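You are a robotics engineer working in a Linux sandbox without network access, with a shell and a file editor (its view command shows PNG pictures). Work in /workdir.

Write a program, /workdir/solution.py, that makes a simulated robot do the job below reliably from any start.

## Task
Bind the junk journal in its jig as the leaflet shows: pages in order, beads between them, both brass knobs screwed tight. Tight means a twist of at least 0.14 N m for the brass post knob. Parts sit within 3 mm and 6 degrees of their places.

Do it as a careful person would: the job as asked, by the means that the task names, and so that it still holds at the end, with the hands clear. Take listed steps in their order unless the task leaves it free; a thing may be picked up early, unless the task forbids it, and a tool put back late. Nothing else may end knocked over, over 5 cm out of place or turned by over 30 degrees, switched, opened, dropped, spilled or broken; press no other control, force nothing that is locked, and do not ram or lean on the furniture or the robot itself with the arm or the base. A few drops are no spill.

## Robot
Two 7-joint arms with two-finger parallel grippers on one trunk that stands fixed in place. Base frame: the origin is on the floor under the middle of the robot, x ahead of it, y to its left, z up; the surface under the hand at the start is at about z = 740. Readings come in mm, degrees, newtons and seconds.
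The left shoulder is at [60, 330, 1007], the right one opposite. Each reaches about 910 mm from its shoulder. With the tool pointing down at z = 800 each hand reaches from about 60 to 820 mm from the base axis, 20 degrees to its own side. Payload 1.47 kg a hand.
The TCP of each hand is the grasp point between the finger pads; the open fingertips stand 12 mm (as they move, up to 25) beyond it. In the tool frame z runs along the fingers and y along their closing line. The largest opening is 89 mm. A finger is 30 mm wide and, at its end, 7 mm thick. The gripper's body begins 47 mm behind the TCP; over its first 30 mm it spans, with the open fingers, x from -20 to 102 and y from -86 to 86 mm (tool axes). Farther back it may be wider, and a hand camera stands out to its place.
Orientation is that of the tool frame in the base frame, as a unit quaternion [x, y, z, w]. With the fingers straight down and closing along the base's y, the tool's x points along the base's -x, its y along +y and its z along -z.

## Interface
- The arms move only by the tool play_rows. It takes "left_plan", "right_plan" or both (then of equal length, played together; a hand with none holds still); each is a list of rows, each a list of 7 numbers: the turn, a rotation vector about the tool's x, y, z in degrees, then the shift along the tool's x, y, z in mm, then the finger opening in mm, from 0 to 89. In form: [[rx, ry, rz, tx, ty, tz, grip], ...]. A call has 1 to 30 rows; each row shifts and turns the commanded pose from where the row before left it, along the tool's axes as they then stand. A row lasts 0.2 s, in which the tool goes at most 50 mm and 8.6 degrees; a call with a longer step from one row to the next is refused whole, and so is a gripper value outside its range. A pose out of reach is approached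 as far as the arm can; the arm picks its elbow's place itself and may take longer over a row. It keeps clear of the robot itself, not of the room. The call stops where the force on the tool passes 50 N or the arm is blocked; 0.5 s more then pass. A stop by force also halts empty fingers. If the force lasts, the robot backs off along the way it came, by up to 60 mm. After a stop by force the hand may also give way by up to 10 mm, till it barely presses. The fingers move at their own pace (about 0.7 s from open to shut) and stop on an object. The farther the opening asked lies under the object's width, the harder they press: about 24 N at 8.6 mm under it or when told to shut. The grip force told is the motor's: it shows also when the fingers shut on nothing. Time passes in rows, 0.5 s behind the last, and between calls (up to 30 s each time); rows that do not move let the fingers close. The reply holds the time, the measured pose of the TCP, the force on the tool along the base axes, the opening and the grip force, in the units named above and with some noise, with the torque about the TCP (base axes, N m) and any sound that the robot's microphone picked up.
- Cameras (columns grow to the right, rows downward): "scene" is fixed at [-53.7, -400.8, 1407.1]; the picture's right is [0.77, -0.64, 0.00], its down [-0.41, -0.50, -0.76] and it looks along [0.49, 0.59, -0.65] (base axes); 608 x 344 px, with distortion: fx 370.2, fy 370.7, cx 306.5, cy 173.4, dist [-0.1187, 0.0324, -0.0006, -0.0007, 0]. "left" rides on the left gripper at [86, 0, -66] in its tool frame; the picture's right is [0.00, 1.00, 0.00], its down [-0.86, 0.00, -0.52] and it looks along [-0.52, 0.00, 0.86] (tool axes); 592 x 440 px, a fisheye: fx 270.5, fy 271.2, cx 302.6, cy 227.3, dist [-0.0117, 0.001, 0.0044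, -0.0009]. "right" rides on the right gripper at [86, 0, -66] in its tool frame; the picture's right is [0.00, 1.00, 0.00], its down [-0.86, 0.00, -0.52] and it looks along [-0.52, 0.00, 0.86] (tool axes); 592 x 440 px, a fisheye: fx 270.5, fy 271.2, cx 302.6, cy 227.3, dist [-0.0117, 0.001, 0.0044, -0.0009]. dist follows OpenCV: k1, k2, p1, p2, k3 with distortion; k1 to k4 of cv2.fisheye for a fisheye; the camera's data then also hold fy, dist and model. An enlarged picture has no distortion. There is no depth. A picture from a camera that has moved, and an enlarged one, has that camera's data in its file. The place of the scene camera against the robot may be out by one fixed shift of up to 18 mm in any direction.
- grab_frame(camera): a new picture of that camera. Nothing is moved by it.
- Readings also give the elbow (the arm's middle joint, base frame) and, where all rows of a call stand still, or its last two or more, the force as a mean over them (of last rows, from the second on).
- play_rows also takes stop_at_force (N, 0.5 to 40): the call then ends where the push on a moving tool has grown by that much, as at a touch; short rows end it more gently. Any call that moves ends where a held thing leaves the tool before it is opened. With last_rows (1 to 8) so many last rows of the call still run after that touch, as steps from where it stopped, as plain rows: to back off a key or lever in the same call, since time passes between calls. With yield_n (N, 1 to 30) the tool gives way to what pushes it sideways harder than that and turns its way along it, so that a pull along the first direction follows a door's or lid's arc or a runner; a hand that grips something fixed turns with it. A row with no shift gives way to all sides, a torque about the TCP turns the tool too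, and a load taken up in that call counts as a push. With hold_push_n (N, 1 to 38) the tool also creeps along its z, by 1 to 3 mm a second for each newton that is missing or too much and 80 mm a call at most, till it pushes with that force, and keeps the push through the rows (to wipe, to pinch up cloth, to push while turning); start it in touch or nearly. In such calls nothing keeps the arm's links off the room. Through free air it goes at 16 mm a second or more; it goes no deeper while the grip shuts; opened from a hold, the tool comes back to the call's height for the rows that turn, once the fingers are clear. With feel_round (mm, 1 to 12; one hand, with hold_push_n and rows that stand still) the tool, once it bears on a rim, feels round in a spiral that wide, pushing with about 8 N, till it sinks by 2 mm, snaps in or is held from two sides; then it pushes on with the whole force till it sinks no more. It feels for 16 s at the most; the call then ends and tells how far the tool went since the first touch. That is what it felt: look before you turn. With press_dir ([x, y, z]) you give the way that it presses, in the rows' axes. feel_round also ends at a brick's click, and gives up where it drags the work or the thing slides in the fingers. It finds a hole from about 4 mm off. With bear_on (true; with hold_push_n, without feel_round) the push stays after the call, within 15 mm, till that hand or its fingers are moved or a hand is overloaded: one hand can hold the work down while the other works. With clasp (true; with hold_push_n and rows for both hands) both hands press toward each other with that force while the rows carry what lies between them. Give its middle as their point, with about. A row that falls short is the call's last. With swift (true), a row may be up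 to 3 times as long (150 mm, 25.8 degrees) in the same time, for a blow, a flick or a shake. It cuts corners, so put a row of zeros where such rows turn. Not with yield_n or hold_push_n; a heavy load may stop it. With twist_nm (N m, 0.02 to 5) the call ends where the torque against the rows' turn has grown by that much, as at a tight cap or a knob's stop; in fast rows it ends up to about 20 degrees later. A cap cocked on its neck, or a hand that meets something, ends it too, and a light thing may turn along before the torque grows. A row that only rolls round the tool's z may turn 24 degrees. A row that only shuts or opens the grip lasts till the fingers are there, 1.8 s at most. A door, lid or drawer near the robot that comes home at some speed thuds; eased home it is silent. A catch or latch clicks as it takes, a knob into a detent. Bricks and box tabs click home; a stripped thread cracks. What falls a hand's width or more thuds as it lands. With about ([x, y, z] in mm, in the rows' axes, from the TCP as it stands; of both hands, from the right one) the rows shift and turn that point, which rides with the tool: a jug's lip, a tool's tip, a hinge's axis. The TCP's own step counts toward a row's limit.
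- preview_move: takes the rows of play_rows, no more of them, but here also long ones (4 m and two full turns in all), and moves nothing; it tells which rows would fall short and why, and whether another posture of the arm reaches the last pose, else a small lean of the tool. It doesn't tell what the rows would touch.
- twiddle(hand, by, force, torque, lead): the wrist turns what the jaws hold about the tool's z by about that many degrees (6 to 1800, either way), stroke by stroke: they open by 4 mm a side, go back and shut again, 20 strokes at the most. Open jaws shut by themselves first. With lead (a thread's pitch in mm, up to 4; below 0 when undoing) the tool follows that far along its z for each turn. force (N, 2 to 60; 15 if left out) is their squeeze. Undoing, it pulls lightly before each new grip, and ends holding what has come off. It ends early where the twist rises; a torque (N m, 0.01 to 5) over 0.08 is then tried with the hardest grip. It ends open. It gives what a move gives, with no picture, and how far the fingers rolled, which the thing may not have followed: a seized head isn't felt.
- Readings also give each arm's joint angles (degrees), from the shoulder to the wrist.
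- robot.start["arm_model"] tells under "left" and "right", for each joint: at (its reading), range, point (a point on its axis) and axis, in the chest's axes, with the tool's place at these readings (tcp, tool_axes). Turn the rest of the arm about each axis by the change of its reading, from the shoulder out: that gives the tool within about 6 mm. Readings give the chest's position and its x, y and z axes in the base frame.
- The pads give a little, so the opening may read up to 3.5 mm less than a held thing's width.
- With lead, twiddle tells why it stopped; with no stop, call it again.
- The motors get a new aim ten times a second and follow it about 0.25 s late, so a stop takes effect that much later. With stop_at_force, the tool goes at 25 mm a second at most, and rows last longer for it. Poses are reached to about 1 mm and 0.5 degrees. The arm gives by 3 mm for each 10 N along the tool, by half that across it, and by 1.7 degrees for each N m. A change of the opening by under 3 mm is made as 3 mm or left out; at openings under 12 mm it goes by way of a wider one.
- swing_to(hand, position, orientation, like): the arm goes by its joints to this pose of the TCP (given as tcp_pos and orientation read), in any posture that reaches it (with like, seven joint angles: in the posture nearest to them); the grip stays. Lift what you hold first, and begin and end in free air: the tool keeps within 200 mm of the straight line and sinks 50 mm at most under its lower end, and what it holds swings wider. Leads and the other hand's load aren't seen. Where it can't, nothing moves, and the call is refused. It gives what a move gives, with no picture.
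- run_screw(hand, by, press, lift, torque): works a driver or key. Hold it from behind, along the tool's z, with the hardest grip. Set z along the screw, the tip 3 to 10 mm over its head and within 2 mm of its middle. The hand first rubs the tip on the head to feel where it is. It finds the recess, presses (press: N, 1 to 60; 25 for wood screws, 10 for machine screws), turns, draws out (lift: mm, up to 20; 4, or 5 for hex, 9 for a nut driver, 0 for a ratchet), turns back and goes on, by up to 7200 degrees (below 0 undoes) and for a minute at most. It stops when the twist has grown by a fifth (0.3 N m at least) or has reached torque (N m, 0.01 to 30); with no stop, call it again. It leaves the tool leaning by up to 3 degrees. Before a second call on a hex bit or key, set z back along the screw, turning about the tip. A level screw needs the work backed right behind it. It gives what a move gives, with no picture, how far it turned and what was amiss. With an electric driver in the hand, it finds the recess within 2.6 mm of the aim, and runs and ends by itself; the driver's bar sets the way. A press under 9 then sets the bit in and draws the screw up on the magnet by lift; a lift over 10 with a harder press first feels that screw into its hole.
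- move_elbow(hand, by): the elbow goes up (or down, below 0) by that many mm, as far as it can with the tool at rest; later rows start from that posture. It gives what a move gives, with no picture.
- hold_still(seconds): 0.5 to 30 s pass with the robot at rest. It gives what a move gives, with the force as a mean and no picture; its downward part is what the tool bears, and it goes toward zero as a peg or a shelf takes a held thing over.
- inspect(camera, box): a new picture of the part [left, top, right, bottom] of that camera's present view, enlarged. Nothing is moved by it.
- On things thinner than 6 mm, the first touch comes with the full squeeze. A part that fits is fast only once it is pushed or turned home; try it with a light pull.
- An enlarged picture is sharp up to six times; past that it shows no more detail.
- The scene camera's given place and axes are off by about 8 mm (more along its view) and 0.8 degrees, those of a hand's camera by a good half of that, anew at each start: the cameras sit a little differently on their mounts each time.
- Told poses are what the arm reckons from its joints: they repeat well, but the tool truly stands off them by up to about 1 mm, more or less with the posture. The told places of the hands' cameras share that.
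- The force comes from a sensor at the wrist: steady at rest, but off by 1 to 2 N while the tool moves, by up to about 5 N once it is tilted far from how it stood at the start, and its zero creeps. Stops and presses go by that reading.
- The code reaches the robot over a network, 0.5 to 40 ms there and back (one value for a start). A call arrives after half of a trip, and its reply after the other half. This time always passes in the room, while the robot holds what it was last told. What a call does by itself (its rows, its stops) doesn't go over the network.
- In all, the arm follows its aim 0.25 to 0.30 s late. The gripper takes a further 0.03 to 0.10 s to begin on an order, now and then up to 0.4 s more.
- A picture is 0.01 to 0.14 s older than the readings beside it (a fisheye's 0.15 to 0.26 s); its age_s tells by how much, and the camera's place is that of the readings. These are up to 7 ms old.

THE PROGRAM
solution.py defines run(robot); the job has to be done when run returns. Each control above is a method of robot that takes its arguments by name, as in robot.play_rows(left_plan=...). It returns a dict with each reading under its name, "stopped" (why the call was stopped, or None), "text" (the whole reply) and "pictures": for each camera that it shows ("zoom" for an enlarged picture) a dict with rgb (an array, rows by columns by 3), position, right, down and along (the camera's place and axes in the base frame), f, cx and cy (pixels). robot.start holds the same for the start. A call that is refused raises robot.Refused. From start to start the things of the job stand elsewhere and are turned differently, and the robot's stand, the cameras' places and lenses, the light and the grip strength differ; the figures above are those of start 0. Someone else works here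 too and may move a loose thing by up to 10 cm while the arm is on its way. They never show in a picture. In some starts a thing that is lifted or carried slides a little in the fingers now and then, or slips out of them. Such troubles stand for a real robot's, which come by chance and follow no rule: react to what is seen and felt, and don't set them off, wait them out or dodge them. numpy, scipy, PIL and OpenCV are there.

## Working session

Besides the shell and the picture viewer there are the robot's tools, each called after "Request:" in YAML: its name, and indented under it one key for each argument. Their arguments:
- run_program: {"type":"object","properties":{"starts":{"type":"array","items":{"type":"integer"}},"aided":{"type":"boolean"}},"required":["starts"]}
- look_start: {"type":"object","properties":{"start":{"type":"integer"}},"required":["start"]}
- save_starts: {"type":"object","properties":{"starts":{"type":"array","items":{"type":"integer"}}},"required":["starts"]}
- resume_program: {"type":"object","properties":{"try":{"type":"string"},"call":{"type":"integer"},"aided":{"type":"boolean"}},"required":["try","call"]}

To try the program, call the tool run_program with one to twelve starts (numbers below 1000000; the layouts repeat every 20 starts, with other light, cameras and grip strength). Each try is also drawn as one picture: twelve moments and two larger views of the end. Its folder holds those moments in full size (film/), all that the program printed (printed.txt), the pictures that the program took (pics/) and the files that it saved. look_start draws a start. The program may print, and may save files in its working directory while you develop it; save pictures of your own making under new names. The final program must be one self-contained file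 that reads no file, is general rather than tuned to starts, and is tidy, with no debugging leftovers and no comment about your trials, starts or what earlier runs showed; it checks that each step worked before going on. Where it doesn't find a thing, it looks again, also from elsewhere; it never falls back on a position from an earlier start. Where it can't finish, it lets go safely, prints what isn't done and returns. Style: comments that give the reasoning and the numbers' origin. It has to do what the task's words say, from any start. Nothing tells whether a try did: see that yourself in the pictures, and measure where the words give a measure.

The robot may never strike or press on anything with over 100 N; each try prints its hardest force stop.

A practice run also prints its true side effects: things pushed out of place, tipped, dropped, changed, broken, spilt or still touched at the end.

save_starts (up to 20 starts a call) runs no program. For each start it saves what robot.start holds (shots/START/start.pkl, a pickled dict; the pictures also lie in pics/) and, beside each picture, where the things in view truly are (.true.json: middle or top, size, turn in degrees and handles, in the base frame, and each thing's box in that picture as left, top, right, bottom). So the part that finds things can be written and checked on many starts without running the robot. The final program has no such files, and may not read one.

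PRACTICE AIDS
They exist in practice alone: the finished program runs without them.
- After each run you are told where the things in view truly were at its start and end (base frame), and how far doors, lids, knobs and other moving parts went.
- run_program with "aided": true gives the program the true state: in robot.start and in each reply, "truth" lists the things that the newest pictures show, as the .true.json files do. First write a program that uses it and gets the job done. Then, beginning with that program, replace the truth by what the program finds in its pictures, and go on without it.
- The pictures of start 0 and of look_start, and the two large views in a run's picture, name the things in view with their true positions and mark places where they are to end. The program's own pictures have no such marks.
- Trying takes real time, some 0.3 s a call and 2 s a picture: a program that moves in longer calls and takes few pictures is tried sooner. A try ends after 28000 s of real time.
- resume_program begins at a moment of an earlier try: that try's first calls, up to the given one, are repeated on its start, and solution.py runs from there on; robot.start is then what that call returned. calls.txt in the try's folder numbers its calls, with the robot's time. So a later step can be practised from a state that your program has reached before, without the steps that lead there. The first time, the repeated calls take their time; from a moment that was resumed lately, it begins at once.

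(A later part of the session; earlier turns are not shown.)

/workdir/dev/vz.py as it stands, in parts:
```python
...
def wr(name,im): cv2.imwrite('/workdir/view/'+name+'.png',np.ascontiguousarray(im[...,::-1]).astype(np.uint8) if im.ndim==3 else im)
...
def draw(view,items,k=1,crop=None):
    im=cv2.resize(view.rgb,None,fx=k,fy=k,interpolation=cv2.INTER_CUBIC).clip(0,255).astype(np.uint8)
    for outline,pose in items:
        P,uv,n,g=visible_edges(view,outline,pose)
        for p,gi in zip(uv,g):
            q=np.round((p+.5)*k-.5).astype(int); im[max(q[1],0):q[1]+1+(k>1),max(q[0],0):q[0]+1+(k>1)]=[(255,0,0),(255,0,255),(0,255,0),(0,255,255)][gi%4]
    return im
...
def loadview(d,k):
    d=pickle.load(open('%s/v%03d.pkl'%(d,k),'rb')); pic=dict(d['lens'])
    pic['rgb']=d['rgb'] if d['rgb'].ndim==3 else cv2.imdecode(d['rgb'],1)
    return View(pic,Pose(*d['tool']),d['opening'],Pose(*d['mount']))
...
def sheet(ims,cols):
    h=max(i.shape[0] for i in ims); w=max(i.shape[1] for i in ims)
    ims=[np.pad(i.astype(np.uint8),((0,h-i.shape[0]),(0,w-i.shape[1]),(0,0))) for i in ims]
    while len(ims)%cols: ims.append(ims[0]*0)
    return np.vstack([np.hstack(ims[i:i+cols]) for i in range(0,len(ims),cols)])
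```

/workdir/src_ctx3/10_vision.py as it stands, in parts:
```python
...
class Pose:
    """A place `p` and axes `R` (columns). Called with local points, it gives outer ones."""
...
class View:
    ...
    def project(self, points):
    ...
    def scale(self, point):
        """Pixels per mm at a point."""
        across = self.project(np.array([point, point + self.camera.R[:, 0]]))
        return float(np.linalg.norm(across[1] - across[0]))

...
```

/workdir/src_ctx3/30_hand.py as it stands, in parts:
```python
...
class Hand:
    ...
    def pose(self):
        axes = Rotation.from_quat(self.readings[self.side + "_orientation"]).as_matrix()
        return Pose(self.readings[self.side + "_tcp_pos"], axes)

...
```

```bash
cd /workdir; for s in 23 24 25 26 27 29 39; do echo "== $s"; grep -B5 -A9 "no longer where" runs/053_start$s/log.txt | grep -E "guess|measure|MISS|grip|spot" | cut -c1-150 | awk '/MISS/{m=1} {if(!m){a[n++]=$0} else if(/MISS|guess|grip/){b[k++]=$0}} END{for(i=(n>3?n-3:0);i<n;i++)print a[i]; for(i=0;i<k&&i<3;i++)print b[i]}'; done; echo; sed -n 255,276p runs/053_start24/log.txt | cut -c1-170; sed -n 572,580p runs/053_start24/poses.txt | cut -c1-200
```

```text
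== 23
#441   guess knob [(False, True, 453, -170, 759), (False, True, 512, -170, 759)]
#443   measure knob [-0.07  0.31  7.71  0.    0.    0.  ] [0.72 0.76]
#447   measure knob [-3.45 -5.11 -0.07  0.    0.    0.  ] [0.8  0.47]
#447 MISS knob 1 the knob is no longer where it was
#466   guess knob [(False, True, 453, -170, 759), (False, True, 510, -169, 759)]
== 24
#527   guess knob [(False, True, 455, -211, 759), (False, True, 553, -266, 759)]
#529   measure knob [-0.69  0.67  6.94  0.    0.    0.  ] [0.77 0.83]
#533   measure knob [6.81 8.67 4.56 0.   0.   0.  ] [0.02 0.  ]
#533 MISS knob 1 the knob is no longer where it was
#557   guess knob [(False, True, 374, -211, 759), (True, True, 548, -265, 759)]
#563   guess knob [(False, True, 556, -266, 759), (False, True, 376, -212, 759)]
== 25
#295   guess bead [(False, True, 366, -279, 755), (False, True, 318, -297, 755), (False, True, 383, -94, 755), (False, True, 318, -90, 755)]
#297   measure bead [0.89 1.38 0.19 0.   0.   0.  ] [1.  1.  0.8 1. ]
#302   measure bead [3.92 9.31 2.22 0.   0.   0.  ] [0. 0. 0. 0.]
#302 MISS bead 1 under the brown page the bead is no longer where it was
#320   guess bead [(False, True, 319, -298, 755), (False, True, 422, -319, 755), (False, True, 383, -95, 755), (False, True, 319, -91, 755)]
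#330 grip bead [ 319.96 -297.7   754.7 ] [-0.16 -0.3  -0.1 ] 17.70 21.60
== 26
#319   guess bead [(False, True, 321, -246, 755), (False, True, 372, -246, 755), (False, True, 321, -39, 755), (False, True, 361, -23, 755)]
#321   measure bead [0.2  0.6  0.11 0.   0.   0.  ] [1.   0.98 1.   0.79]
#325   measure bead [0.39 8.06 6.79 0.   0.   0.  ] [0.   0.   0.05 0.  ]
#325 MISS bead 1 under the brown page the bead is no longer where it was
#343   guess bead [(False, True, 371, -247, 755), (False, True, 359, -164, 755), (False, True, 320, -39, 755), (False, True, 360, -24, 755)]
#354 grip bead [ 372.69 -246.43  754.61] [-0.09 -0.47 -0.41] 17.60 21.30
== 27
#80   guess bead [(False, True, 419, 7, 755), (False, True, 470, -44, 755), (False, True, 418, -95, 755), (False, True, 475, -3, 755)]
#82   measure bead [0.04 1.12 0.09 0.   0.   0.  ] [1.   0.95 0.96 0.84]
#86   measure bead [ 0.21 -2.55  1.25  0.    0.    0.  ] [0. 0. 0. 0.]
#86 MISS bead 2 under the cream page the bead is no longer where it was
#106   guess bead [(False, True, 413, 46, 755), (False, True, 420, -46, 755), (False, True, 475, -3, 755), (False, True, 470, 59, 755)]
#118 grip bead [413.58  47.12 754.62] [-0.58  0.18 -0.22] 17.60 15.00
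== 29
#297   measure bead [0.25 1.06 0.24 0.   0.   0.  ] [1.   1.   0.96 0.89]
#297   spot [ 398.72 -247.51  746.  ] 0.0
#304   measure bead [11.98  2.41 -2.05  0.    0.    0.  ] [0. 0. 0. 0.]
#304 MISS bead 1 under the brown page the bead is no longer where it was
#326   guess bead [(False, True, 372, -298, 755), (False, True, 495, -310, 755), (False, True, 424, -90, 755), (False, True, 373, -90, 755)]
== 39
#526   guess knob [(False, True, 403, -120, 759)]
#528   measure knob [0.85 0.62 9.56 0.   0.   0.  ] [0.7 0.6]
#532   measure knob [-3.25 -6.97 -0.69  0.    0.    0.  ] [0.95 0.31]
#532 MISS knob 2 the knob is no longer where it was
#557   guess knob [(False, True, 403, -120, 759)]

#538   measure knob [ 3.14 -1.    1.31  0.    0.    0.  ] [0.17 0.09]
#541   measure knob [-3.34  3.66 -1.95  0.    0.    0.  ] [0.09 0.18]
#544   measure knob [ 3.04 -2.73 -0.09  0.    0.    0.  ] [0.28 0.09]
#553   measure front cover [-0.73  0.65 -0.46  0.    0.   -0.03] [1.   1.   0.58 1.  ]
#553   tint [0.55 0.68 0.34 0.65 0.12]
#557   guess knob [(False, True, 374, -211, 759), (True, True, 548, -265, 759)]
#559   measure knob [ 1.09  0.2  21.33  0.    0.    0.  ] [1. 0.]
#561   measure knob [13.41 -3.32 -9.06  0.    0.    0.  ] [0.28 0.88]
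#563   guess knob [(False, True, 556, -266, 759), (False, True, 376, -212, 759)]
#565   measure knob [ 8.94 -3.25  0.65  0.    0.    0.  ] [0.86 1.  ]
#565   grasp -90.00 0.99
#570   measure knob [0.14 6.19 1.78 0.   0.   0.  ] [1.   0.97]
#574 grip knob [ 564.94 -269.75  759.65] [ 0.36 -0.05 -3.05] 22.10 17.40
#576 MISS knob 1 the knob found nothing to rest on
#585   measure knob [ 1.35  4.22 -1.73  0.    0.    0.  ] [0.17 0.18]
#588   measure knob [-2.02  4.69 -1.98  0.    0.    0.  ] [0.17 0.12]
#591   measure knob [ 3.27 -0.56 -0.63  0.    0.    0.  ] [0.12 0.  ]
#596   measure front cover [ 1.25  0.98 -0.69  0.    0.   -0.17] [0.86 1.   0.71 1.  ]
#596   tint [0.54 0.67 0.33 0.64 0.13]
#598   guess knob [(False, True, 560, -266, 759), (False, True, 374, -210, 759)]
#600   measure knob [ 4.13 -2.25  0.8   0.    0.    0.  ] [0.78 1.  ]
#600   grasp -30.00 0.03
572 play_rows right 1021.3 [ 565.  -260.8  779.1] -90.0 34.6 [14.9, 24.0, -7.2, 119.3, 4.9, 36.9, -85.7] [-0.1, 0.2, -0.5] [-0.04, -0.01, -0.02]
573 play_rows right 1024.0 [ 565.1 -260.9  770.6] -90.0 34.6 [14.7, 25.1, -7.0, 119.4, 5.1, 35.7, -85.8] [-0.3, 0.2, -0.4] [-0.05, -0.05, -0.02]
574 play_rows right 1025.2 [ 565.3 -260.8  771.3] -90.0 22.1 [14.7, 25.1, -7.0, 119.3, 5.0, 35.8, -85.8] [0.5, 0.3, 1.4] [-0.06, -0.03, -0.02]
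575 play_rows right 1028.4 [ 463.2 -207.3  797.6] -151.4 22.1 [31.1, 8.4, -13.8, 138.8, 3.5, 32.9, -14.2] [-0.2, 0.4, -0.9] [-0.08, -0.03, -0.02]
576 play_rows right 1034.6 [ 463.1 -206.1  771. ] -151.4 22.1 [30.4, 12.7, -12.7, 139.1, 5.6, 28.6, -15.6] [0.0, 0.2, -0.3] [-0.04, -0.01, -0.02]
577 play_rows right 1037.8 [ 564.8 -260.6  784.7] -90.3 22.1 [15.0, 23.4, -7.3, 119.1, 4.3, 37.9, -84.9] [-0.3, 0.4, -0.6] [-0.07, -0.05, -0.02]
578 play_rows right 1041.6 [ 565.3 -260.6  771.3] -90.3 22.1 [14.7, 25.2, -7.0, 119.1, 4.7, 36.1, -85.1] [0.0, 0.2, 0.0] [-0.04, 0.02, -0.02]
579 play_rows right 1042.8 [ 565.4 -260.5  771.3] -90.3 30.4 [14.7, 25.2, -7.0, 119.1, 4.7, 36.1, -85.1] [0.1, 0.2, -0.2] [-0.04, 0.02, -0.02]
580 play_rows right 1044.4 [ 564.3 -261.   864. ] -90.3 30.4 [14.9, 14.7, -7.4, 116.5, 2.2, 49.1, -83.5] [0.1, 0.2, -0.4] [-0.04, 0.02, -0.03]
```

```bash
cd /workdir/dev; cat > t_knob.py <<'EOF'
from vz import *
import re
cases=[]
for d in sorted(glob.glob('/workdir/runs/053_*')+glob.glob('/workdir/runs/04[67]_*')):
    L=open(d+'/log.txt').read().split('\n')
    for i,l in enumerate(L):
        m=re.match(r'#(\d+)\s+guess knob \[(.*)\]',l)
        if not m or not m[2]: continue
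        gs=[np.array([float(x) for x in g.split(',')[2:]]) for g in re.findall(r'\(([^)]*)\)',m[2])]
        for j,g in enumerate(gs):
            n=re.match(r'#(\d+)\s+measure knob \[([^\]]*)\] \[([^\]]*)\]',L[i+1+j])
            if not n: break
            cases.append((d,int(n[1]),g+[.5,.5*np.sign(g[1]),0],np.array(n[2].split(),float),np.array(n[3].split(),float)))
if __name__=='__main__':
    print(len(cases), np.sort([c[3][2] for c in cases]).round(1))
    ims=[]
    for d,k,g,step,sh in sorted(cases,key=lambda c:-abs(c[3][2]))[:10]:
        v=loadview(d,k); pose=Pose(g+step[:3]); print(d[-11:],k,step[:3],sh,v.rgb.shape,round(v.scale(pose.p),1), np.linalg.norm(v.camera.p-pose.p).round())
        c=v.project(pose.p[None])[0].astype(int); r=int(v.scale(pose.p)*20)
        im=(draw(v,[(knob_outline,pose)],1)).astype(np.float32)
        im=np.pad(im,((r,r),(r,r),(0,0)))[c[1]:c[1]+2*r,c[0]:c[0]+2*r]
        ims.append(cv2.resize(im,(300,300),interpolation=cv2.INTER_CUBIC).clip(0,255))
    wr('a',sheet(ims,5))
EOF
python3 t_knob.py
```

```text
79 [-11.4  -9.1  -0.6  -0.2  -0.2   0.1   0.2   0.2   0.2   0.5   0.6   0.6   0.7   0.8   2.8   2.9   3.    3.2   3.3   3.4   3.6   3.7   3.8   3.9   4.    4.1   4.2   4.2   4.3   4.3   4.6   4.8   4.8
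   5.    5.    5.1   5.1   5.1   5.1   5.2   5.3   5.4   5.6   5.6   5.7   5.8   5.8   6.    6.    6.1   6.1   6.1   6.2   6.2   6.2   6.3   6.3   6.3   6.5   6.6   6.6   6.6   6.7   6.9   7.1   7.2
   7.3   7.3   7.3   7.4   7.4   7.6   7.7   8.6   9.6  10.1  10.3  11.3  21.3]
053_start24 559 [ 1.09  0.2  21.33] [1. 0.] (592, 592, 3) 6.0 214.0
047_start15 535 [  9.25   6.09 -11.35] [0.25 0.32] (592, 592, 3) 2.7 416.0
047_start18 617 [-0.61  0.44 11.3 ] [0.69 0.67] (592, 592, 3) 6.2 224.0
047_start12 564 [-19.62 -19.73  10.33] [0.28 0.32] (592, 592, 3) 2.9 378.0
047_start12 562 [-0.11  0.27 10.09] [0.7 0.5] (592, 592, 3) 6.0 221.0
053_start39 528 [0.85 0.62 9.56] [0.7 0.6] (592, 592, 3) 5.9 230.0
053_start24 561 [13.41 -3.32 -9.06] [0.28 0.88] (592, 592, 3) 4.9 310.0
/046_start8 467 [-1.31 -0.54  8.59] [0.77 0.74] (592, 592, 3) 6.1 241.0
053_start23 443 [-0.07  0.31  7.71] [0.72 0.76] (592, 592, 3) 6.2 238.0
047_start15 539 [-0.28 -0.82  7.55] [0.73 0.68] (592, 592, 3) 5.4 241.0
```

View /workdir/view/a.png

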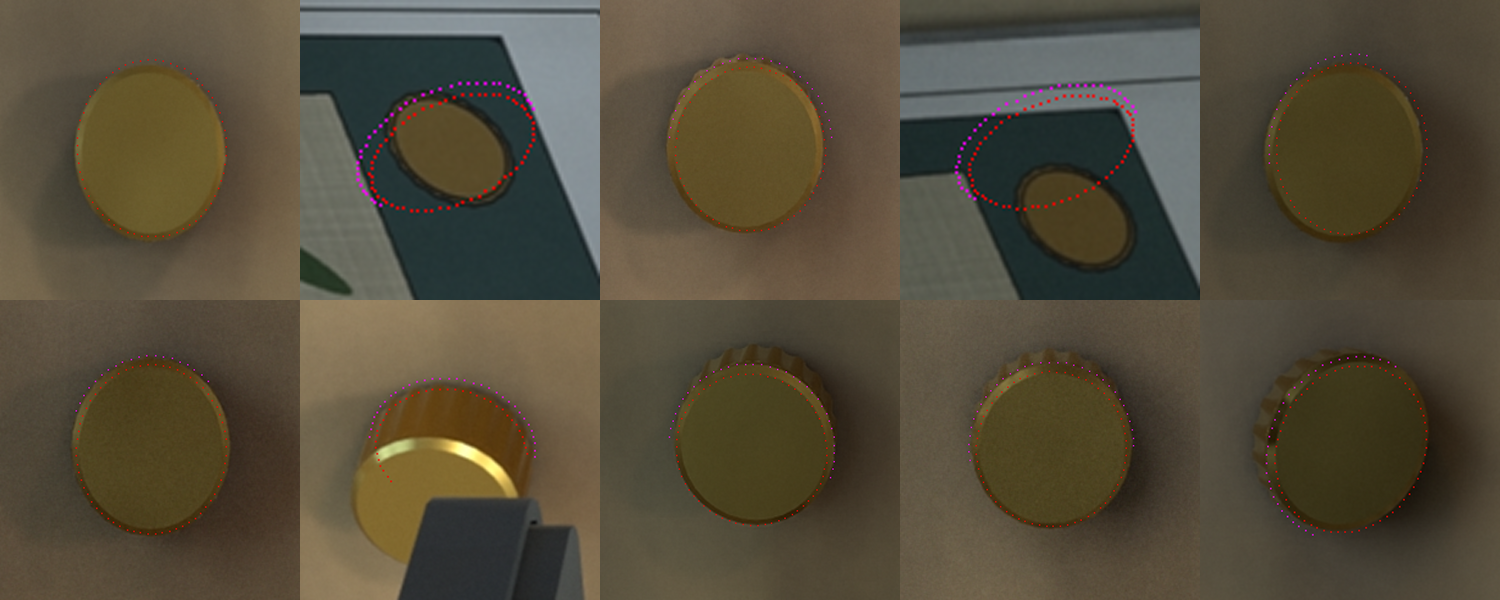

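```bash
cd /workdir/dev; ls; wc -l src/*.py; cat build.sh; cat rep.sh
```

```text
base.py
build.sh
bundle.py
cam.py
debug_tail.py
geo.py
geo2.py
mk.sh
mount0.pkl
plot.py
rep.sh
sheet.py
src
t.py
t_askew.py
t_find.py
t_grasp.py
t_knob.py
t_lump.py
vz.py
x_a.py
x_drop.py
x_id.py
  117 src/00_head.py
  359 src/10_vision.py
  180 src/20_find.py
  252 src/30_hand.py
  159 src/40_measure.py
  662 src/50_job.py
 1729 total
#!/bin/bash
cd /workdir/dev
if [ "$1" = final ]; then cat src/*.py | grep -v "trace_log(" | sed -e :a -e '/^\n*$/{$d;N;ba' -e '}' > ../solution.py
else cat src/*.py debug_tail.py $1 > ../solution.py; fi
python3 -m py_compile ../solution.py && rm -rf ../__pycache__
#!/bin/bash
# short report of a run's tries
for d in $(ls -d /workdir/runs/$(printf %03d $1)_* | sort -t t -k3 -n); do echo "== $(basename $d): $(grep -c DONE $d/log.txt) done, catches $(grep -c 'lower.*True' $d/log.txt); $(tail -1 $d/printed.txt)"; grep -E "MISS|AGAIN|STOP|SOUND|SHORT" $d/log.txt | cut -c1-190 | head -${2:-8}; done
```

```bash
cd /workdir/dev; cat src/00_head.py src/30_hand.py src/40_measure.py
```

```text
"""Binds the junk journal in its jig, as the leaflet shows."""

import math
from contextlib import suppress
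from dataclasses import dataclass
from functools import partial

import cv2
import numpy as np
from scipy.optimize import least_squares
from scipy.spatial.transform import Rotation

# --------------------------------------------------------------------------------------
# The kit. Lengths are in mm, measured on calibrated close-ups and by touch.
#
# A leaf (page or cover) has its origin on its top face, midway between its two holes. Its x
# runs along the spine, its y from the button toward the spine. The jig has the frame of the
# back cover in it. A bead or knob has its origin in the middle of its top.
# --------------------------------------------------------------------------------------


@dataclass(frozen=True)
class Leaf:
    name: str
    corners: tuple          # (low x, low y), (high x, high y)
    height: float           # of the board itself
    radius: float           # of its button, by which it is carried
    button_height: float
    scrap_turn: float       # degrees by which its white scrap is glued on askew
    colour: tuple           # this and the next two: RGB in daylight, for finding it
    button_colour: tuple
    motif: tuple            # blots on the scrap: (x, y, half length, half width, colour)


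@dataclass(frozen=True)
class Puck:
    name: str
    radius: float
    height: float


PAGE_CORNERS = ((-49.5, -119.0), (49.5, 15.0))
COVER_CORNERS = ((-52.5, -122.0), (52.5, 18.0))
TRAY_BROWN, SCRAP_WHITE, TEAL = (132, 104, 76), (200, 203, 200), (62, 98, 112)
FOLIAGE = (-11, -43, 7, 14, (125, 150, 120))

CREAM = Leaf("cream page", PAGE_CORNERS, 2.0, 12.0, 9.0, -2.0, (196, 198, 180), (150, 152, 140),
             ((-10, -42, 14, 17, (120, 145, 118)), (12, -47, 19, 9, (115, 140, 112))))
PINK = Leaf("pink page", PAGE_CORNERS, 2.0, 12.0, 9.0, -1.0, (190, 142, 154), (125, 92, 104),
            ((15, -47, 14, 14, (185, 115, 105)), FOLIAGE))
BLUE = Leaf("blue page", PAGE_CORNERS, 2.0, 12.0, 9.0, 0.0, (108, 145, 190), (72, 98, 130),
            ((9, -45, 9, 22, (70, 105, 160)), (-5, -45, 9, 15, (70, 105, 160))))
BROWN = Leaf("brown page", PAGE_CORNERS, 2.0, 12.0, 9.0, 1.0, (130, 104, 76), (88, 69, 57),
             ((19, -46, 12, 10, (152, 58, 84)), FOLIAGE))
FRONT = Leaf("front cover", COVER_CORNERS, 3.0, 14.0, 11.0, 2.0, TEAL, (92, 70, 58),
             ((15, -46, 14, 14, (135, 115, 175)), FOLIAGE))
BACK = Leaf("back cover", COVER_CORNERS, 3.0, 12.0, 9.0, 0.0, TEAL, (92, 70, 58), ())
BEAD = Puck("bead", 9.5, 9.0)
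KNOB = Puck("knob", 11.0, 13.0)

# The leaflet's steps 3, 5, 7, 9 and 11. Two beads go on before each; the knobs are step 12.
LEAVES = (CREAM, PINK, BLUE, BROWN, FRONT)

POST_X = (-30.0, 30.0)
POST_RADIUS, POST_HEIGHT, POST_DOME = 2.5, 64.5, 1.0
HOLE_RADIUS = 3.2
BUTTON_Y = -92.0
DOT_OFFSET, DOT_RADIUS, DOT_DEPTH = 2.5, 1.0, 1.2
SCRAP_Y, SCRAP_HALF = -45.0, np.array([40.0, 28.0])
BEAD_BORE, BEAD_WALL, BEAD_BEVEL = 3.235, 9.45, 1.02     # mean radii: the bead is faceted
KNOB_WALL, KNOB_BEVEL = 10.97, 1.02
KNOB_PITCH = 0.8
KNOB_SINK = 3.6             # a knob slides this far onto its post before the thread begins
JIG_BLOCK = 28.0            # length of the corner blocks along the back cover's rim
JIG_MARGIN = 14.0           # the jig's base stands out this far round the back cover
BACK_BEVEL = 0.8
TABLE_Z = 740.0             # given with the robot; what matters is felt again by touch
TRAY_Z, BACK_Z = TABLE_Z + 6.0, TABLE_Z + 18.0

# --------------------------------------------------------------------------------------
# The robot
# --------------------------------------------------------------------------------------

FINGERS_DOWN = np.diag([-1.0, 1.0, -1.0])
FINGER_WIDTH = 30.0
# A finger's thickness against the distance back from its tip, with 2 mm to spare.
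FINGER_PROFILE = ((0.0, 10.0, 12.0, 30.0, 45.0), (9.0, 9.0, 14.0, 18.0, 45.0))
FISHEYE_CIRCLE = 290.0      # radius of the lit part of a hand camera's picture, in pixels
FAINT_EDGE = 2.0            # grey levels a pixel: about twice what the grain alone gives
# Pointing down, a hand gets about 715 mm from its shoulder's axis; keep off full stretch.
REACH = 695.0
TIP_GAP = 0.8               # fingertips stay this far over the surface that a part lies on
FINGER_PLAY = 8.0           # the fingers open this much wider than a part: neighbours lie close
SQUEEZE = 9.0               # an order this far under a part's width gives the full grip
CARRY_GAP = 22.0            # a load passes this far over the trays, whose parts are 14 high
POST_GAP = 12.0             # whatever travels over the jig stays this far over the posts
# At this yaw the camera is right over a held leaf's holes.
LEAF_YAW = 270.0
# At about this yaw the fingers' linkage passes beside the other post on a bead's way down.
BEAD_YAW = 20.0
SWING_Z = BACK_Z + POST_HEIGHT + 85.0       # the TCP may sink 50 mm in a swing by the joints


def finger_reach(opening):
    """How far the fingertips stand beyond the TCP, as felt on the table at these openings."""
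    return float(np.interp(opening, (0, 14, 19, 28, 35, 45, 60, 89),
                           (24.3, 25.4, 25.5, 25.2, 24.7, 24.0, 21.3, 12.3)))


class Miss(Exception):
    """One attempt at a step went wrong; the step can be tried again."""


class GiveUp(Exception):
    """The job cannot be finished."""


# --------------------------------------------------------------------------------------
# One arm with its gripper and camera
# --------------------------------------------------------------------------------------

def upright(place, yaw):
    """A tool pose with the fingers straight down. At yaw 0 they close along the base's y and
    the camera is on the robot's side."""
    return Pose(place, spin(yaw) @ FINGERS_DOWN)


def raised(pose, by):
    return Pose(pose.p + [0.0, 0.0, by], pose.R)


def at_height(pose, z):
    return raised(pose, z - pose.p[2])


def backed(tool, by):
    """A tool pose drawn back along its fingers."""
    return tool @ Pose([0.0, 0.0, -by])


@dataclass
class Load:
    part: object
    held: Pose              # the part's pose in the tool's frame
    origin: Pose            # where it lay when it was taken


class Hand:
    def __init__(self, robot, readings, side):
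        self.robot, self.readings, self.side = robot, readings, side
        self.order, self.load = self.opening, None
        self.aim, self.doubt = self.pose, 1.0
        self.shoulder = np.add(readings["chest position"], readings["arm_model"][side]["point"][0])
        picture = readings["pictures"][side]
        axes = np.array([picture[axis] for axis in ("right", "down", "along")]).T
        camera = Pose(picture["position"], Rotation.from_matrix(axes).as_matrix())
        self.mount = self.pose.inverse() @ camera
        self.first_view = self.view(picture)

    @property
    def pose(self):
        axes = Rotation.from_quat(self.readings[self.side + "_orientation"]).as_matrix()
        return Pose(self.readings[self.side + "_tcp_pos"], axes)

    @property
    def opening(self):
        return self.readings[self.side + "_grip_width"]

    @property
    def joints(self):
        return self.readings[self.side + "_joint angles"]

    @property
    def push(self):
        """The upward force on the tool."""
        return self.readings[self.side + "_force"][2]

    @property
    def twist(self):
        """The torque against a clockwise turn, as seen from above."""
        return self.readings[self.side + "_wrist_torque"][2]

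    def stretch(self, place):
        return float(np.linalg.norm(place[:2] - self.shoulder[:2]))

    def within_reach(self, place):
        """The nearest place to this one that the hand gets to while pointing down."""
        away = np.append(place[:2] - self.shoulder[:2], 0.0)
        return place + unit(away) * (np.clip(self.stretch(place), 230.0, REACH - 15.0)
                                     - self.stretch(place))

    def mid_yaw(self, place):
        """The yaw in the middle of the wrist's range: the camera faces away from the shoulder.
        The elbow stands outward, which turns the forearm inward by about 12 degrees."""
        away = place - self.shoulder
        return math.degrees(math.atan2(away[1], away[0])) + np.sign(self.shoulder[1]) * 168.0

    def winding(self, place, yaw):
        """How far from the middle of its range a yaw puts the wrist. Near half a turn either way
        would do, and the way that the wrist is wound now decides."""
        lean = 0.15 * np.sign(self.shoulder[1]) * self.joints[6]
        return lean + wrap(yaw - self.mid_yaw(place) - lean)

    def easy_yaw(self, place, yaw):
        """The nearest yaw that keeps the wrist 25 degrees off its stops."""
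        return self.mid_yaw(place) + float(np.clip(self.winding(place, yaw), -150.0, 150.0))

    # ---- moving ----

    def call(self, control, **arguments):
        try:
            reply = getattr(self.robot, control)(**arguments)
        except self.robot.Refused as refusal:
            raise Miss(f"{control} was refused ({refusal})") from refusal
        self.readings.update(reply)
        return reply

    def play(self, rows, **options):
        """Plays rows of six numbers at the ordered opening; tells whether they were stopped."""
        for first in range(0, len(rows), 30):
            some = self.rounded(rows[first:first + 30])
            plan_rows = [[*row, float(self.order)] for row in some.tolist()]
            reply = self.call("play_rows", **{self.side + "_plan": plan_rows}, **options)
            self.reckon(some, exact=not reply["stopped"] and "hold_push_n" not in options)
            if self.load and not self.holds(self.load.part):
                raise Miss(f"the {self.load.part.name} slipped out of the fingers")
            if reply["stopped"]:
                return True
        return False

    @staticmethod
    def rounded(rows):
        """The robot rounds each shift to 0.1 mm, so each row takes over the remainder."""
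        rows, rest = np.array(rows, float), np.zeros(3)
        for row in rows:
            wanted = row[3:] + rest
            row[3:] = np.round(wanted, 1)
            rest = (wanted - row[3:]) @ turn(row[:3])
        return rows

    def reckon(self, rows, exact):
        """Keeps track of the commanded pose, from which the next rows count. The arm ends each
        move about 0.35 mm off it, anew each time, so steering by the last reading alone would
        add that scatter twice. A one-number Kalman filter blends rows and readings instead;
        `doubt` is its variance in units of that scatter's."""
        for row in rows:
            self.aim = self.aim @ Pose(row[3:], turn(row[:3]))
        off = self.aim.step_to(self.pose)
        way = np.linalg.norm(rows[:, 3:], axis=1).sum()
        if not exact or np.linalg.norm(off[:3]) > 2.5 or np.linalg.norm(off[3:]) > 1.0:
            self.aim, self.doubt = self.pose, 1.0
        elif way > 2.0:
            self.doubt += 0.03 + (way / 250.0) ** 2
            self.doubt /= self.doubt + 1.0
            self.aim = self.aim.moved(self.doubt * off)

    def rows(self, start, end, step):
        """Rows along the straight line between two poses, at most `step` mm and 8 degrees each.
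        They turn the way round that the wrist allows."""
        swing = (wrap(self.mid_yaw(end.p) - self.mid_yaw(start.p))
                 + self.winding(end.p, end.yaw) - self.winding(start.p, start.yaw))
        if abs(swing) > 150.0:
            half = Pose((start.p + end.p) / 2, spin(swing / 2) @ start.R)
            return self.rows(start, half, step) + self.rows(half, end, step)
        twist = Rotation.from_matrix(start.R.T @ end.R).as_rotvec(degrees=True)
        shift = end.p - start.p
        count = math.ceil(max(1.0, np.linalg.norm(shift) / step, np.linalg.norm(twist) / 8.0))
        return [[*twist / count, *(start.R @ turn(twist * i / count)).T @ shift / count]
                for i in range(count)]

    def poses_to(self, target):
        """Poses 10 mm apart along the straight line from here to the target."""
        poses = [self.aim]
        for row in self.rows(self.aim, target, 10.0):
            poses.append(poses[-1] @ Pose(row[3:], turn(row[:3])))
        return poses

    def go(self, *poses, step=40.0):
        """Through free air by way of the poses. Two rows of rest end it, as a picture is up to
        0.26 s old and has to show the hand standing still."""
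        for _ in range(3):
            way = (self.aim,) + poses
            rows = [row for a, b in zip(way, way[1:]) for row in self.rows(a, b, step)]
            stopped = self.play(rows + [[0.0] * 6] * 2)
            off = self.pose.inverse() @ poses[-1]
            if np.linalg.norm(off.p) < 2.5 and Rotation.from_matrix(off.R).magnitude() < 0.02:
                return
            if stopped and "force" in self.readings["stopped"]:
                break
            poses = poses[-1:]
        raise Miss(f"the {self.side} hand did not get to {np.round(poses[-1].p)}")

    def ease_arm(self):
        """Long turns of the wrist draw the elbow aside, till at last the shoulder runs into a
        stop. The upper arm's roll shows it, and lifting the elbow undoes it. Once that arm has
        rolled half round, only a swing by the joints does, which needs free air."""
        if abs(self.joints[2]) <= 25.0:
            return
        self.aim, self.doubt = self.pose, 1.0
        if abs(self.joints[2]) > 90.0 and self.aim.p[2] > SWING_Z:
            x, y, _ = self.aim.p - self.shoulder
            plain = [-math.degrees(math.atan2(y, x)), self.winding(self.aim.p, self.aim.yaw)]
            heading, roll = (np.sign(self.shoulder[1]) * np.array(plain)).tolist()
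            with suppress(Miss):
                self.call("swing_to", hand=self.side, position=self.aim.p.tolist(),
                          orientation=self.readings[self.side + "_orientation"],
                          like=[heading, 0.0, 0.0, 110.0, 0.0, 50.0, roll])
                self.aim = self.pose
        else:
            self.call("move_elbow", hand=self.side, by=60.0)

    def feel(self, target, step, force):
        """Toward the target till the push grows by `force`; tells whether it touched. The stop
        comes 0.25 s late, so the step per row sets how hard the touch gets."""
        return self.play(self.rows(self.aim, target, step), stop_at_force=force)

    def stir(self, centre, radius):
        """Once round a small level circle and back to its centre."""
        way = [self.aim, *(Pose(p, centre.R) for p in ring(centre.p, radius, 8)[0]), centre]
        self.play([row for a, b in zip(way, way[1:]) for row in self.rows(a, b, 2.0)])

    def screw(self, degrees, shift, twist):
        """Rolls about the tool's z, clockwise from above, while it sinks by the knobs' pitch and
        shifts level by `shift`. Tells whether the twist stopped it. The rows grow to 16 degrees
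        and fade again over four steps, as a jerk reads like a twist."""
        count = math.ceil(degrees / 16.0) + 3
        ramp = np.minimum(np.minimum(np.arange(count, 0, -1), np.arange(1, count + 1)), 4.0)
        shares = ramp / ramp.sum()
        way = self.aim.R.T @ shift + [0.0, 0.0, KNOB_PITCH * degrees / 360.0]
        return self.play([[0.0, 0.0, share * degrees, *share * way @ spin(done * degrees)]
                          for share, done in zip(shares, np.cumsum(shares) - shares)],
                         twist_nm=twist)

    def grip(self, opening):
        self.order = opening
        self.play([[0.0] * 6] * 2)

    def release(self, part):
        self.load = None
        self.grip(2 * part.radius + FINGER_PLAY)

    def holds(self, part):
        """The pads give, so the opening reads up to 3.5 mm under the width of what they hold."""
        return self.order < self.opening - 2.0 and -4.5 < self.opening - 2 * part.radius < 1.5

    # ---- looking ----

    def view(self, picture):
        return View(picture, self.pose, self.opening, self.mount)

    def wide(self):
        return self.view(self.call("grab_frame", camera=self.side)["pictures"][self.side])

    def close_up(self, points, margin):
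        """An enlarged picture of the points, with `margin` mm round them. After a long move the
        arm creeps on by a millimetre for about a second, and pictures lag the readings."""
        self.call("hold_still", seconds=1.0)
        fisheye = self.view(self.robot.start["pictures"][self.side])
        rows, cols = fisheye.rgb.shape[:2]
        points = np.array(points, float).reshape(-1, 3)
        uv = fisheye.project(points)
        # Under a sixth of the picture's width, enlarging shows no more detail.
        half = np.ptp(uv, axis=0).max() / 2 + margin * fisheye.scale(points.mean(0))
        half = min(max(half, cols / 12), rows / 2)
        middle = np.clip((uv.min(0) + uv.max(0)) / 2, half, [cols - half, rows - half])
        box = [int(v) for v in (*middle - half, *middle + half)]
        return self.view(self.call("inspect", camera=self.side, box=box)["pictures"]["zoom"])


# --------------------------------------------------------------------------------------
# Measuring things in close-ups
# --------------------------------------------------------------------------------------

def outline_of(part):
    if isinstance(part, Leaf):
        return partial(leaf_outline, part)
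    return bead_outline if part is BEAD else knob_outline


def extent(part):
    """Points round a part, in its own frame, for framing a close-up."""
    if isinstance(part, Leaf):
        (x0, y0), (x1, y1) = part.corners
        return np.array([[x, y, 0.0] for x in (x0, x1) for y in (y0, y1)])
    return ring([0, 0, 0], part.radius, 4)[0]


def grasp(part, yaw):
    """The tool's pose in the frame of the part that it holds. A leaf is held by its button. A
    knob is held 1.5 mm higher than a bead, so that the fingertips stay off the cover."""
    if isinstance(part, Leaf):
        tips = np.array([0.0, BUTTON_Y, TIP_GAP])
    else:
        tips = np.array([0.0, 0.0, TIP_GAP - part.height + (1.5 if part is KNOB else 0.0)])
    return upright(tips + [0.0, 0.0, finger_reach(2 * part.radius)], yaw)


def is_askew(part, pose):
    """A bead or knob is given a tilt only if it did not pass for lying flat. A leaf's tilt is
    good to about 2 degrees, and one that lies 20 mm over the trays lies on the jig."""
    if isinstance(part, Leaf):
        return pose.tilt > 7.0 or pose(middle_of(part))[2] > TRAY_Z + 20.0
    return pose.tilt > 0.01


def grasps(part, pose):
    """The tool poses that can take a part as it lies, each with a cost for being unhandy."""
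    if isinstance(part, Leaf):
        # Over the jig the wrist has room for a leaf that is held from 45 degrees less to 15 more.
        return [(pose @ grasp(part, LEAF_YAW + more), 0.001 * abs(more))
                for more in range(-45, 16, 5)]
    # One that has come to lie against something is had only with the pads' edges.
    shifts = [np.array([aside, 0.0, 0.0]) for aside in (0.0, -9.0, 9.0)]
    if is_askew(part, pose):
        shifts = [shift + [0.0, across, 0.0] for shift in shifts for across in (0.0, -3.0, 3.0)]
        # Across its level diameter, 3.5 mm deeper than its middle, its top facing the camera.
        tcp = pose([0.0, 0.0, -part.height / 2]) + [0.0, 0.0, finger_reach(2 * part.radius) - 3.5]
        yaw = math.degrees(math.atan2(-pose.R[1, 2], -pose.R[0, 2]))
        centred = [(upright(tcp, yaw), 0.0), (upright(tcp, yaw + 180.0), 1.0)]
    else:
        centred = [(pose @ grasp(part, BEAD_YAW + more), 0.0005 * abs(more))
                   for more in range(-180, 180, 10)]
    return [(tool @ Pose(shift), cost + 0.015 * abs(shift).sum())
            for tool, cost in centred for shift in shifts]


def measure(view, part, guess, span, tilt=0.0):
    """The part's pose, from a guess within `span` mm and `tilt` degrees of leaning; None unless
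    its edges bear it out and, for a leaf, its colour does."""
    outline, is_leaf = outline_of(part), isinstance(part, Leaf)
    starts = [guess]
    if is_leaf:
        # Its edges lie so far apart that a wrong turn or distance has to be searched for too.
        middle = guess @ Pose(middle_of(part))
        sight = unit(middle.p - view.camera.p)
        starts = [middle.moved([*depth * sight, 0.0, 0.0, angle]) @ Pose(-middle_of(part))
                  for depth in np.linspace(-span, span, 5) for angle in (-4, -2, 0, 2, 4)]
    start = search(view, outline, starts, span, max(0.5, span / 12))
    spread = (span, span, span, tilt, tilt, 4.0 if is_leaf else 0.0)
    pose = fit([view], outline, start, spread, (2.0, 1.2, 0.7, 0.4, 0.4))
    shares = support(view, outline, pose)
    trace_log('  measure', part.name, guess.step_to(pose), shares)
    if np.sort(shares)[-2:].min() < 0.55 or shares.mean() < 0.55:
        return None
    # Another leaf, nearer or farther, may fit the rim and the holes, but hardly the scrap too.
    if is_leaf and (shares[1] < 0.6 or leaf_by_colour(view, pose) is not part):
        return None
    return pose


def measure_askew(views, puck, place):
    """The pose of a bead or knob that may lie any way, from two views and a guess within 14 mm;
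    None unless its edges bear it out. Each view in turn picks the axis, the other the distance."""
    outline, fits = partial(askew_outline, puck), []
    starts = [Pose(place, spin(yaw) @ turn([tilt, 0, 0]))
              for tilt in range(0, 91 if puck is BEAD else 136, 15)
              for yaw in np.linspace(0.0, 360.0, 2 + min(tilt, 90) // 5, endpoint=False)]
    for first, second in (views, views[::-1]):
        pose = search(first, outline, starts, 14.0, 1.0)
        sight = unit(pose.p - first.camera.p)
        pose = search(second, outline, [Pose(pose.p + d * sight, pose.R) for d in range(-24, 25)],
                      0.0, 1.0)
        pose = fit(views, outline, pose, (3, 3, 3, 10, 10, 10), (2.0, 1.2, 0.7))
        fits.append((np.mean([support(view, outline, pose).mean() for view in views]), pose))
    share, pose = max(fits, key=lambda one: one[0])
    trace_log('  askew', place, share, pose.p, pose.tilt)
    # Between leaning and standing on its rim it can hardly rest, so that needs better proof.
    least = 0.75 if 38.0 < pose.tilt < 80.0 else 0.45
    return pose @ Pose([0.0, 0.0, puck.height / 2]) if share > least else None


def leaf_by_colour(view, pose):
    """Which leaf lies at the pose, by its board's colour against its own white scrap."""
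    border = join(sides(5.0 - SCRAP_HALF, SCRAP_HALF - 5.0, 0.0, 0.0, 10))[0] + [0, SCRAP_Y, 0]
    strips = join([stretch([-42, y, 0], [42, y, 0], 15) for y in (-112.0, -9.0, 9.0)])[0]
    white, board = view.colour(pose(border)), view.colour(pose(strips))
    if white is None or board is None:
        return None
    tint = hues(board) - hues(white) + hues(SCRAP_WHITE)
    trace_log('  tint', np.array([np.linalg.norm(tint - hues(leaf.colour)) for leaf in LEAVES]))
    return min(LEAVES, key=lambda leaf: np.linalg.norm(tint - hues(leaf.colour)))


def measure_jig(view, guess):
    """The empty jig's pose, from a guess within 9 mm and 5 degrees; None if it is not there."""
    starts = [Pose(guess.p, spin(a) @ guess.R) for a in range(-5, 6)]
    start = search(view, jig_outline, starts, 9.0, 0.75)
    pose = fit([view], jig_outline, start, (3, 3, 0, 0, 0, 3))
    trace_log('  jig', guess.step_to(pose), support(view, jig_outline, pose))
    return pose if support(view, jig_outline, pose).mean() > 0.45 else None


def measure_posts(view, jig, bare, span):
    """The jig's pose from its two posts, of which `bare` mm show; None if one is not there."""
    outline = partial(posts_outline, bare=bare)
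    starts = [Pose(jig.p, spin(a) @ jig.R) for a in np.arange(-span, span + 0.1, 1.0)]
    pose = fit([view], outline, search(view, outline, starts, span, 0.5), (3, 3, 0, 0, 0, 3),
               (0.9, 0.6, 0.4))
    trace_log('  posts', jig.step_to(pose), support(view, outline, pose))
    return pose if support(view, outline, pose).reshape(2, 2).mean(1).min() > 0.45 else None


def measure_post(view, top, bare):
    """The place of one post's top, from a guess within 4 mm; None if it is not there."""
    outline = partial(post_outline, bare=bare)
    pose = fit([view], outline, search(view, outline, [Pose(top)], 4.0, 0.4), (3, 3, 0, 0, 0, 0),
               (0.8, 0.5, 0.4))
    trace_log('  post', pose.p - top, support(view, outline, pose))
    return pose.p if support(view, outline, pose).mean() > 0.5 else None


def solve_mount(mount, sightings, leaf_z):
    """The camera's true pose on the tool, from sightings (tool pose, leaf's pose in the camera)
    of one level leaf whose height was felt. Returns it with each sighting's misfit in mm."""
    middle = Pose(middle_of(CREAM))
    first = sightings[0][0] @ mount @ sightings[0][1] @ middle

    def misfits(x):
        leaf = Pose([first.p[0] + x[6], first.p[1] + x[7], leaf_z], spin(first.yaw + x[8]))
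        offs = [leaf.inverse() @ tool @ mount.moved(x) @ seen @ middle for tool, seen in sightings]
        # Readings and fits are good to about 0.1 mm and 0.06 degrees: a degree weighs 1.5 mm.
        return np.array([[*off.p, *1.5 * Rotation.from_matrix(off.R).as_rotvec(degrees=True)]
                         for off in offs])

    x = least_squares(lambda x: misfits(x).ravel(), np.zeros(9), loss="soft_l1", f_scale=0.2).x
    return mount.moved(x), np.abs(misfits(x)).max(1)
```

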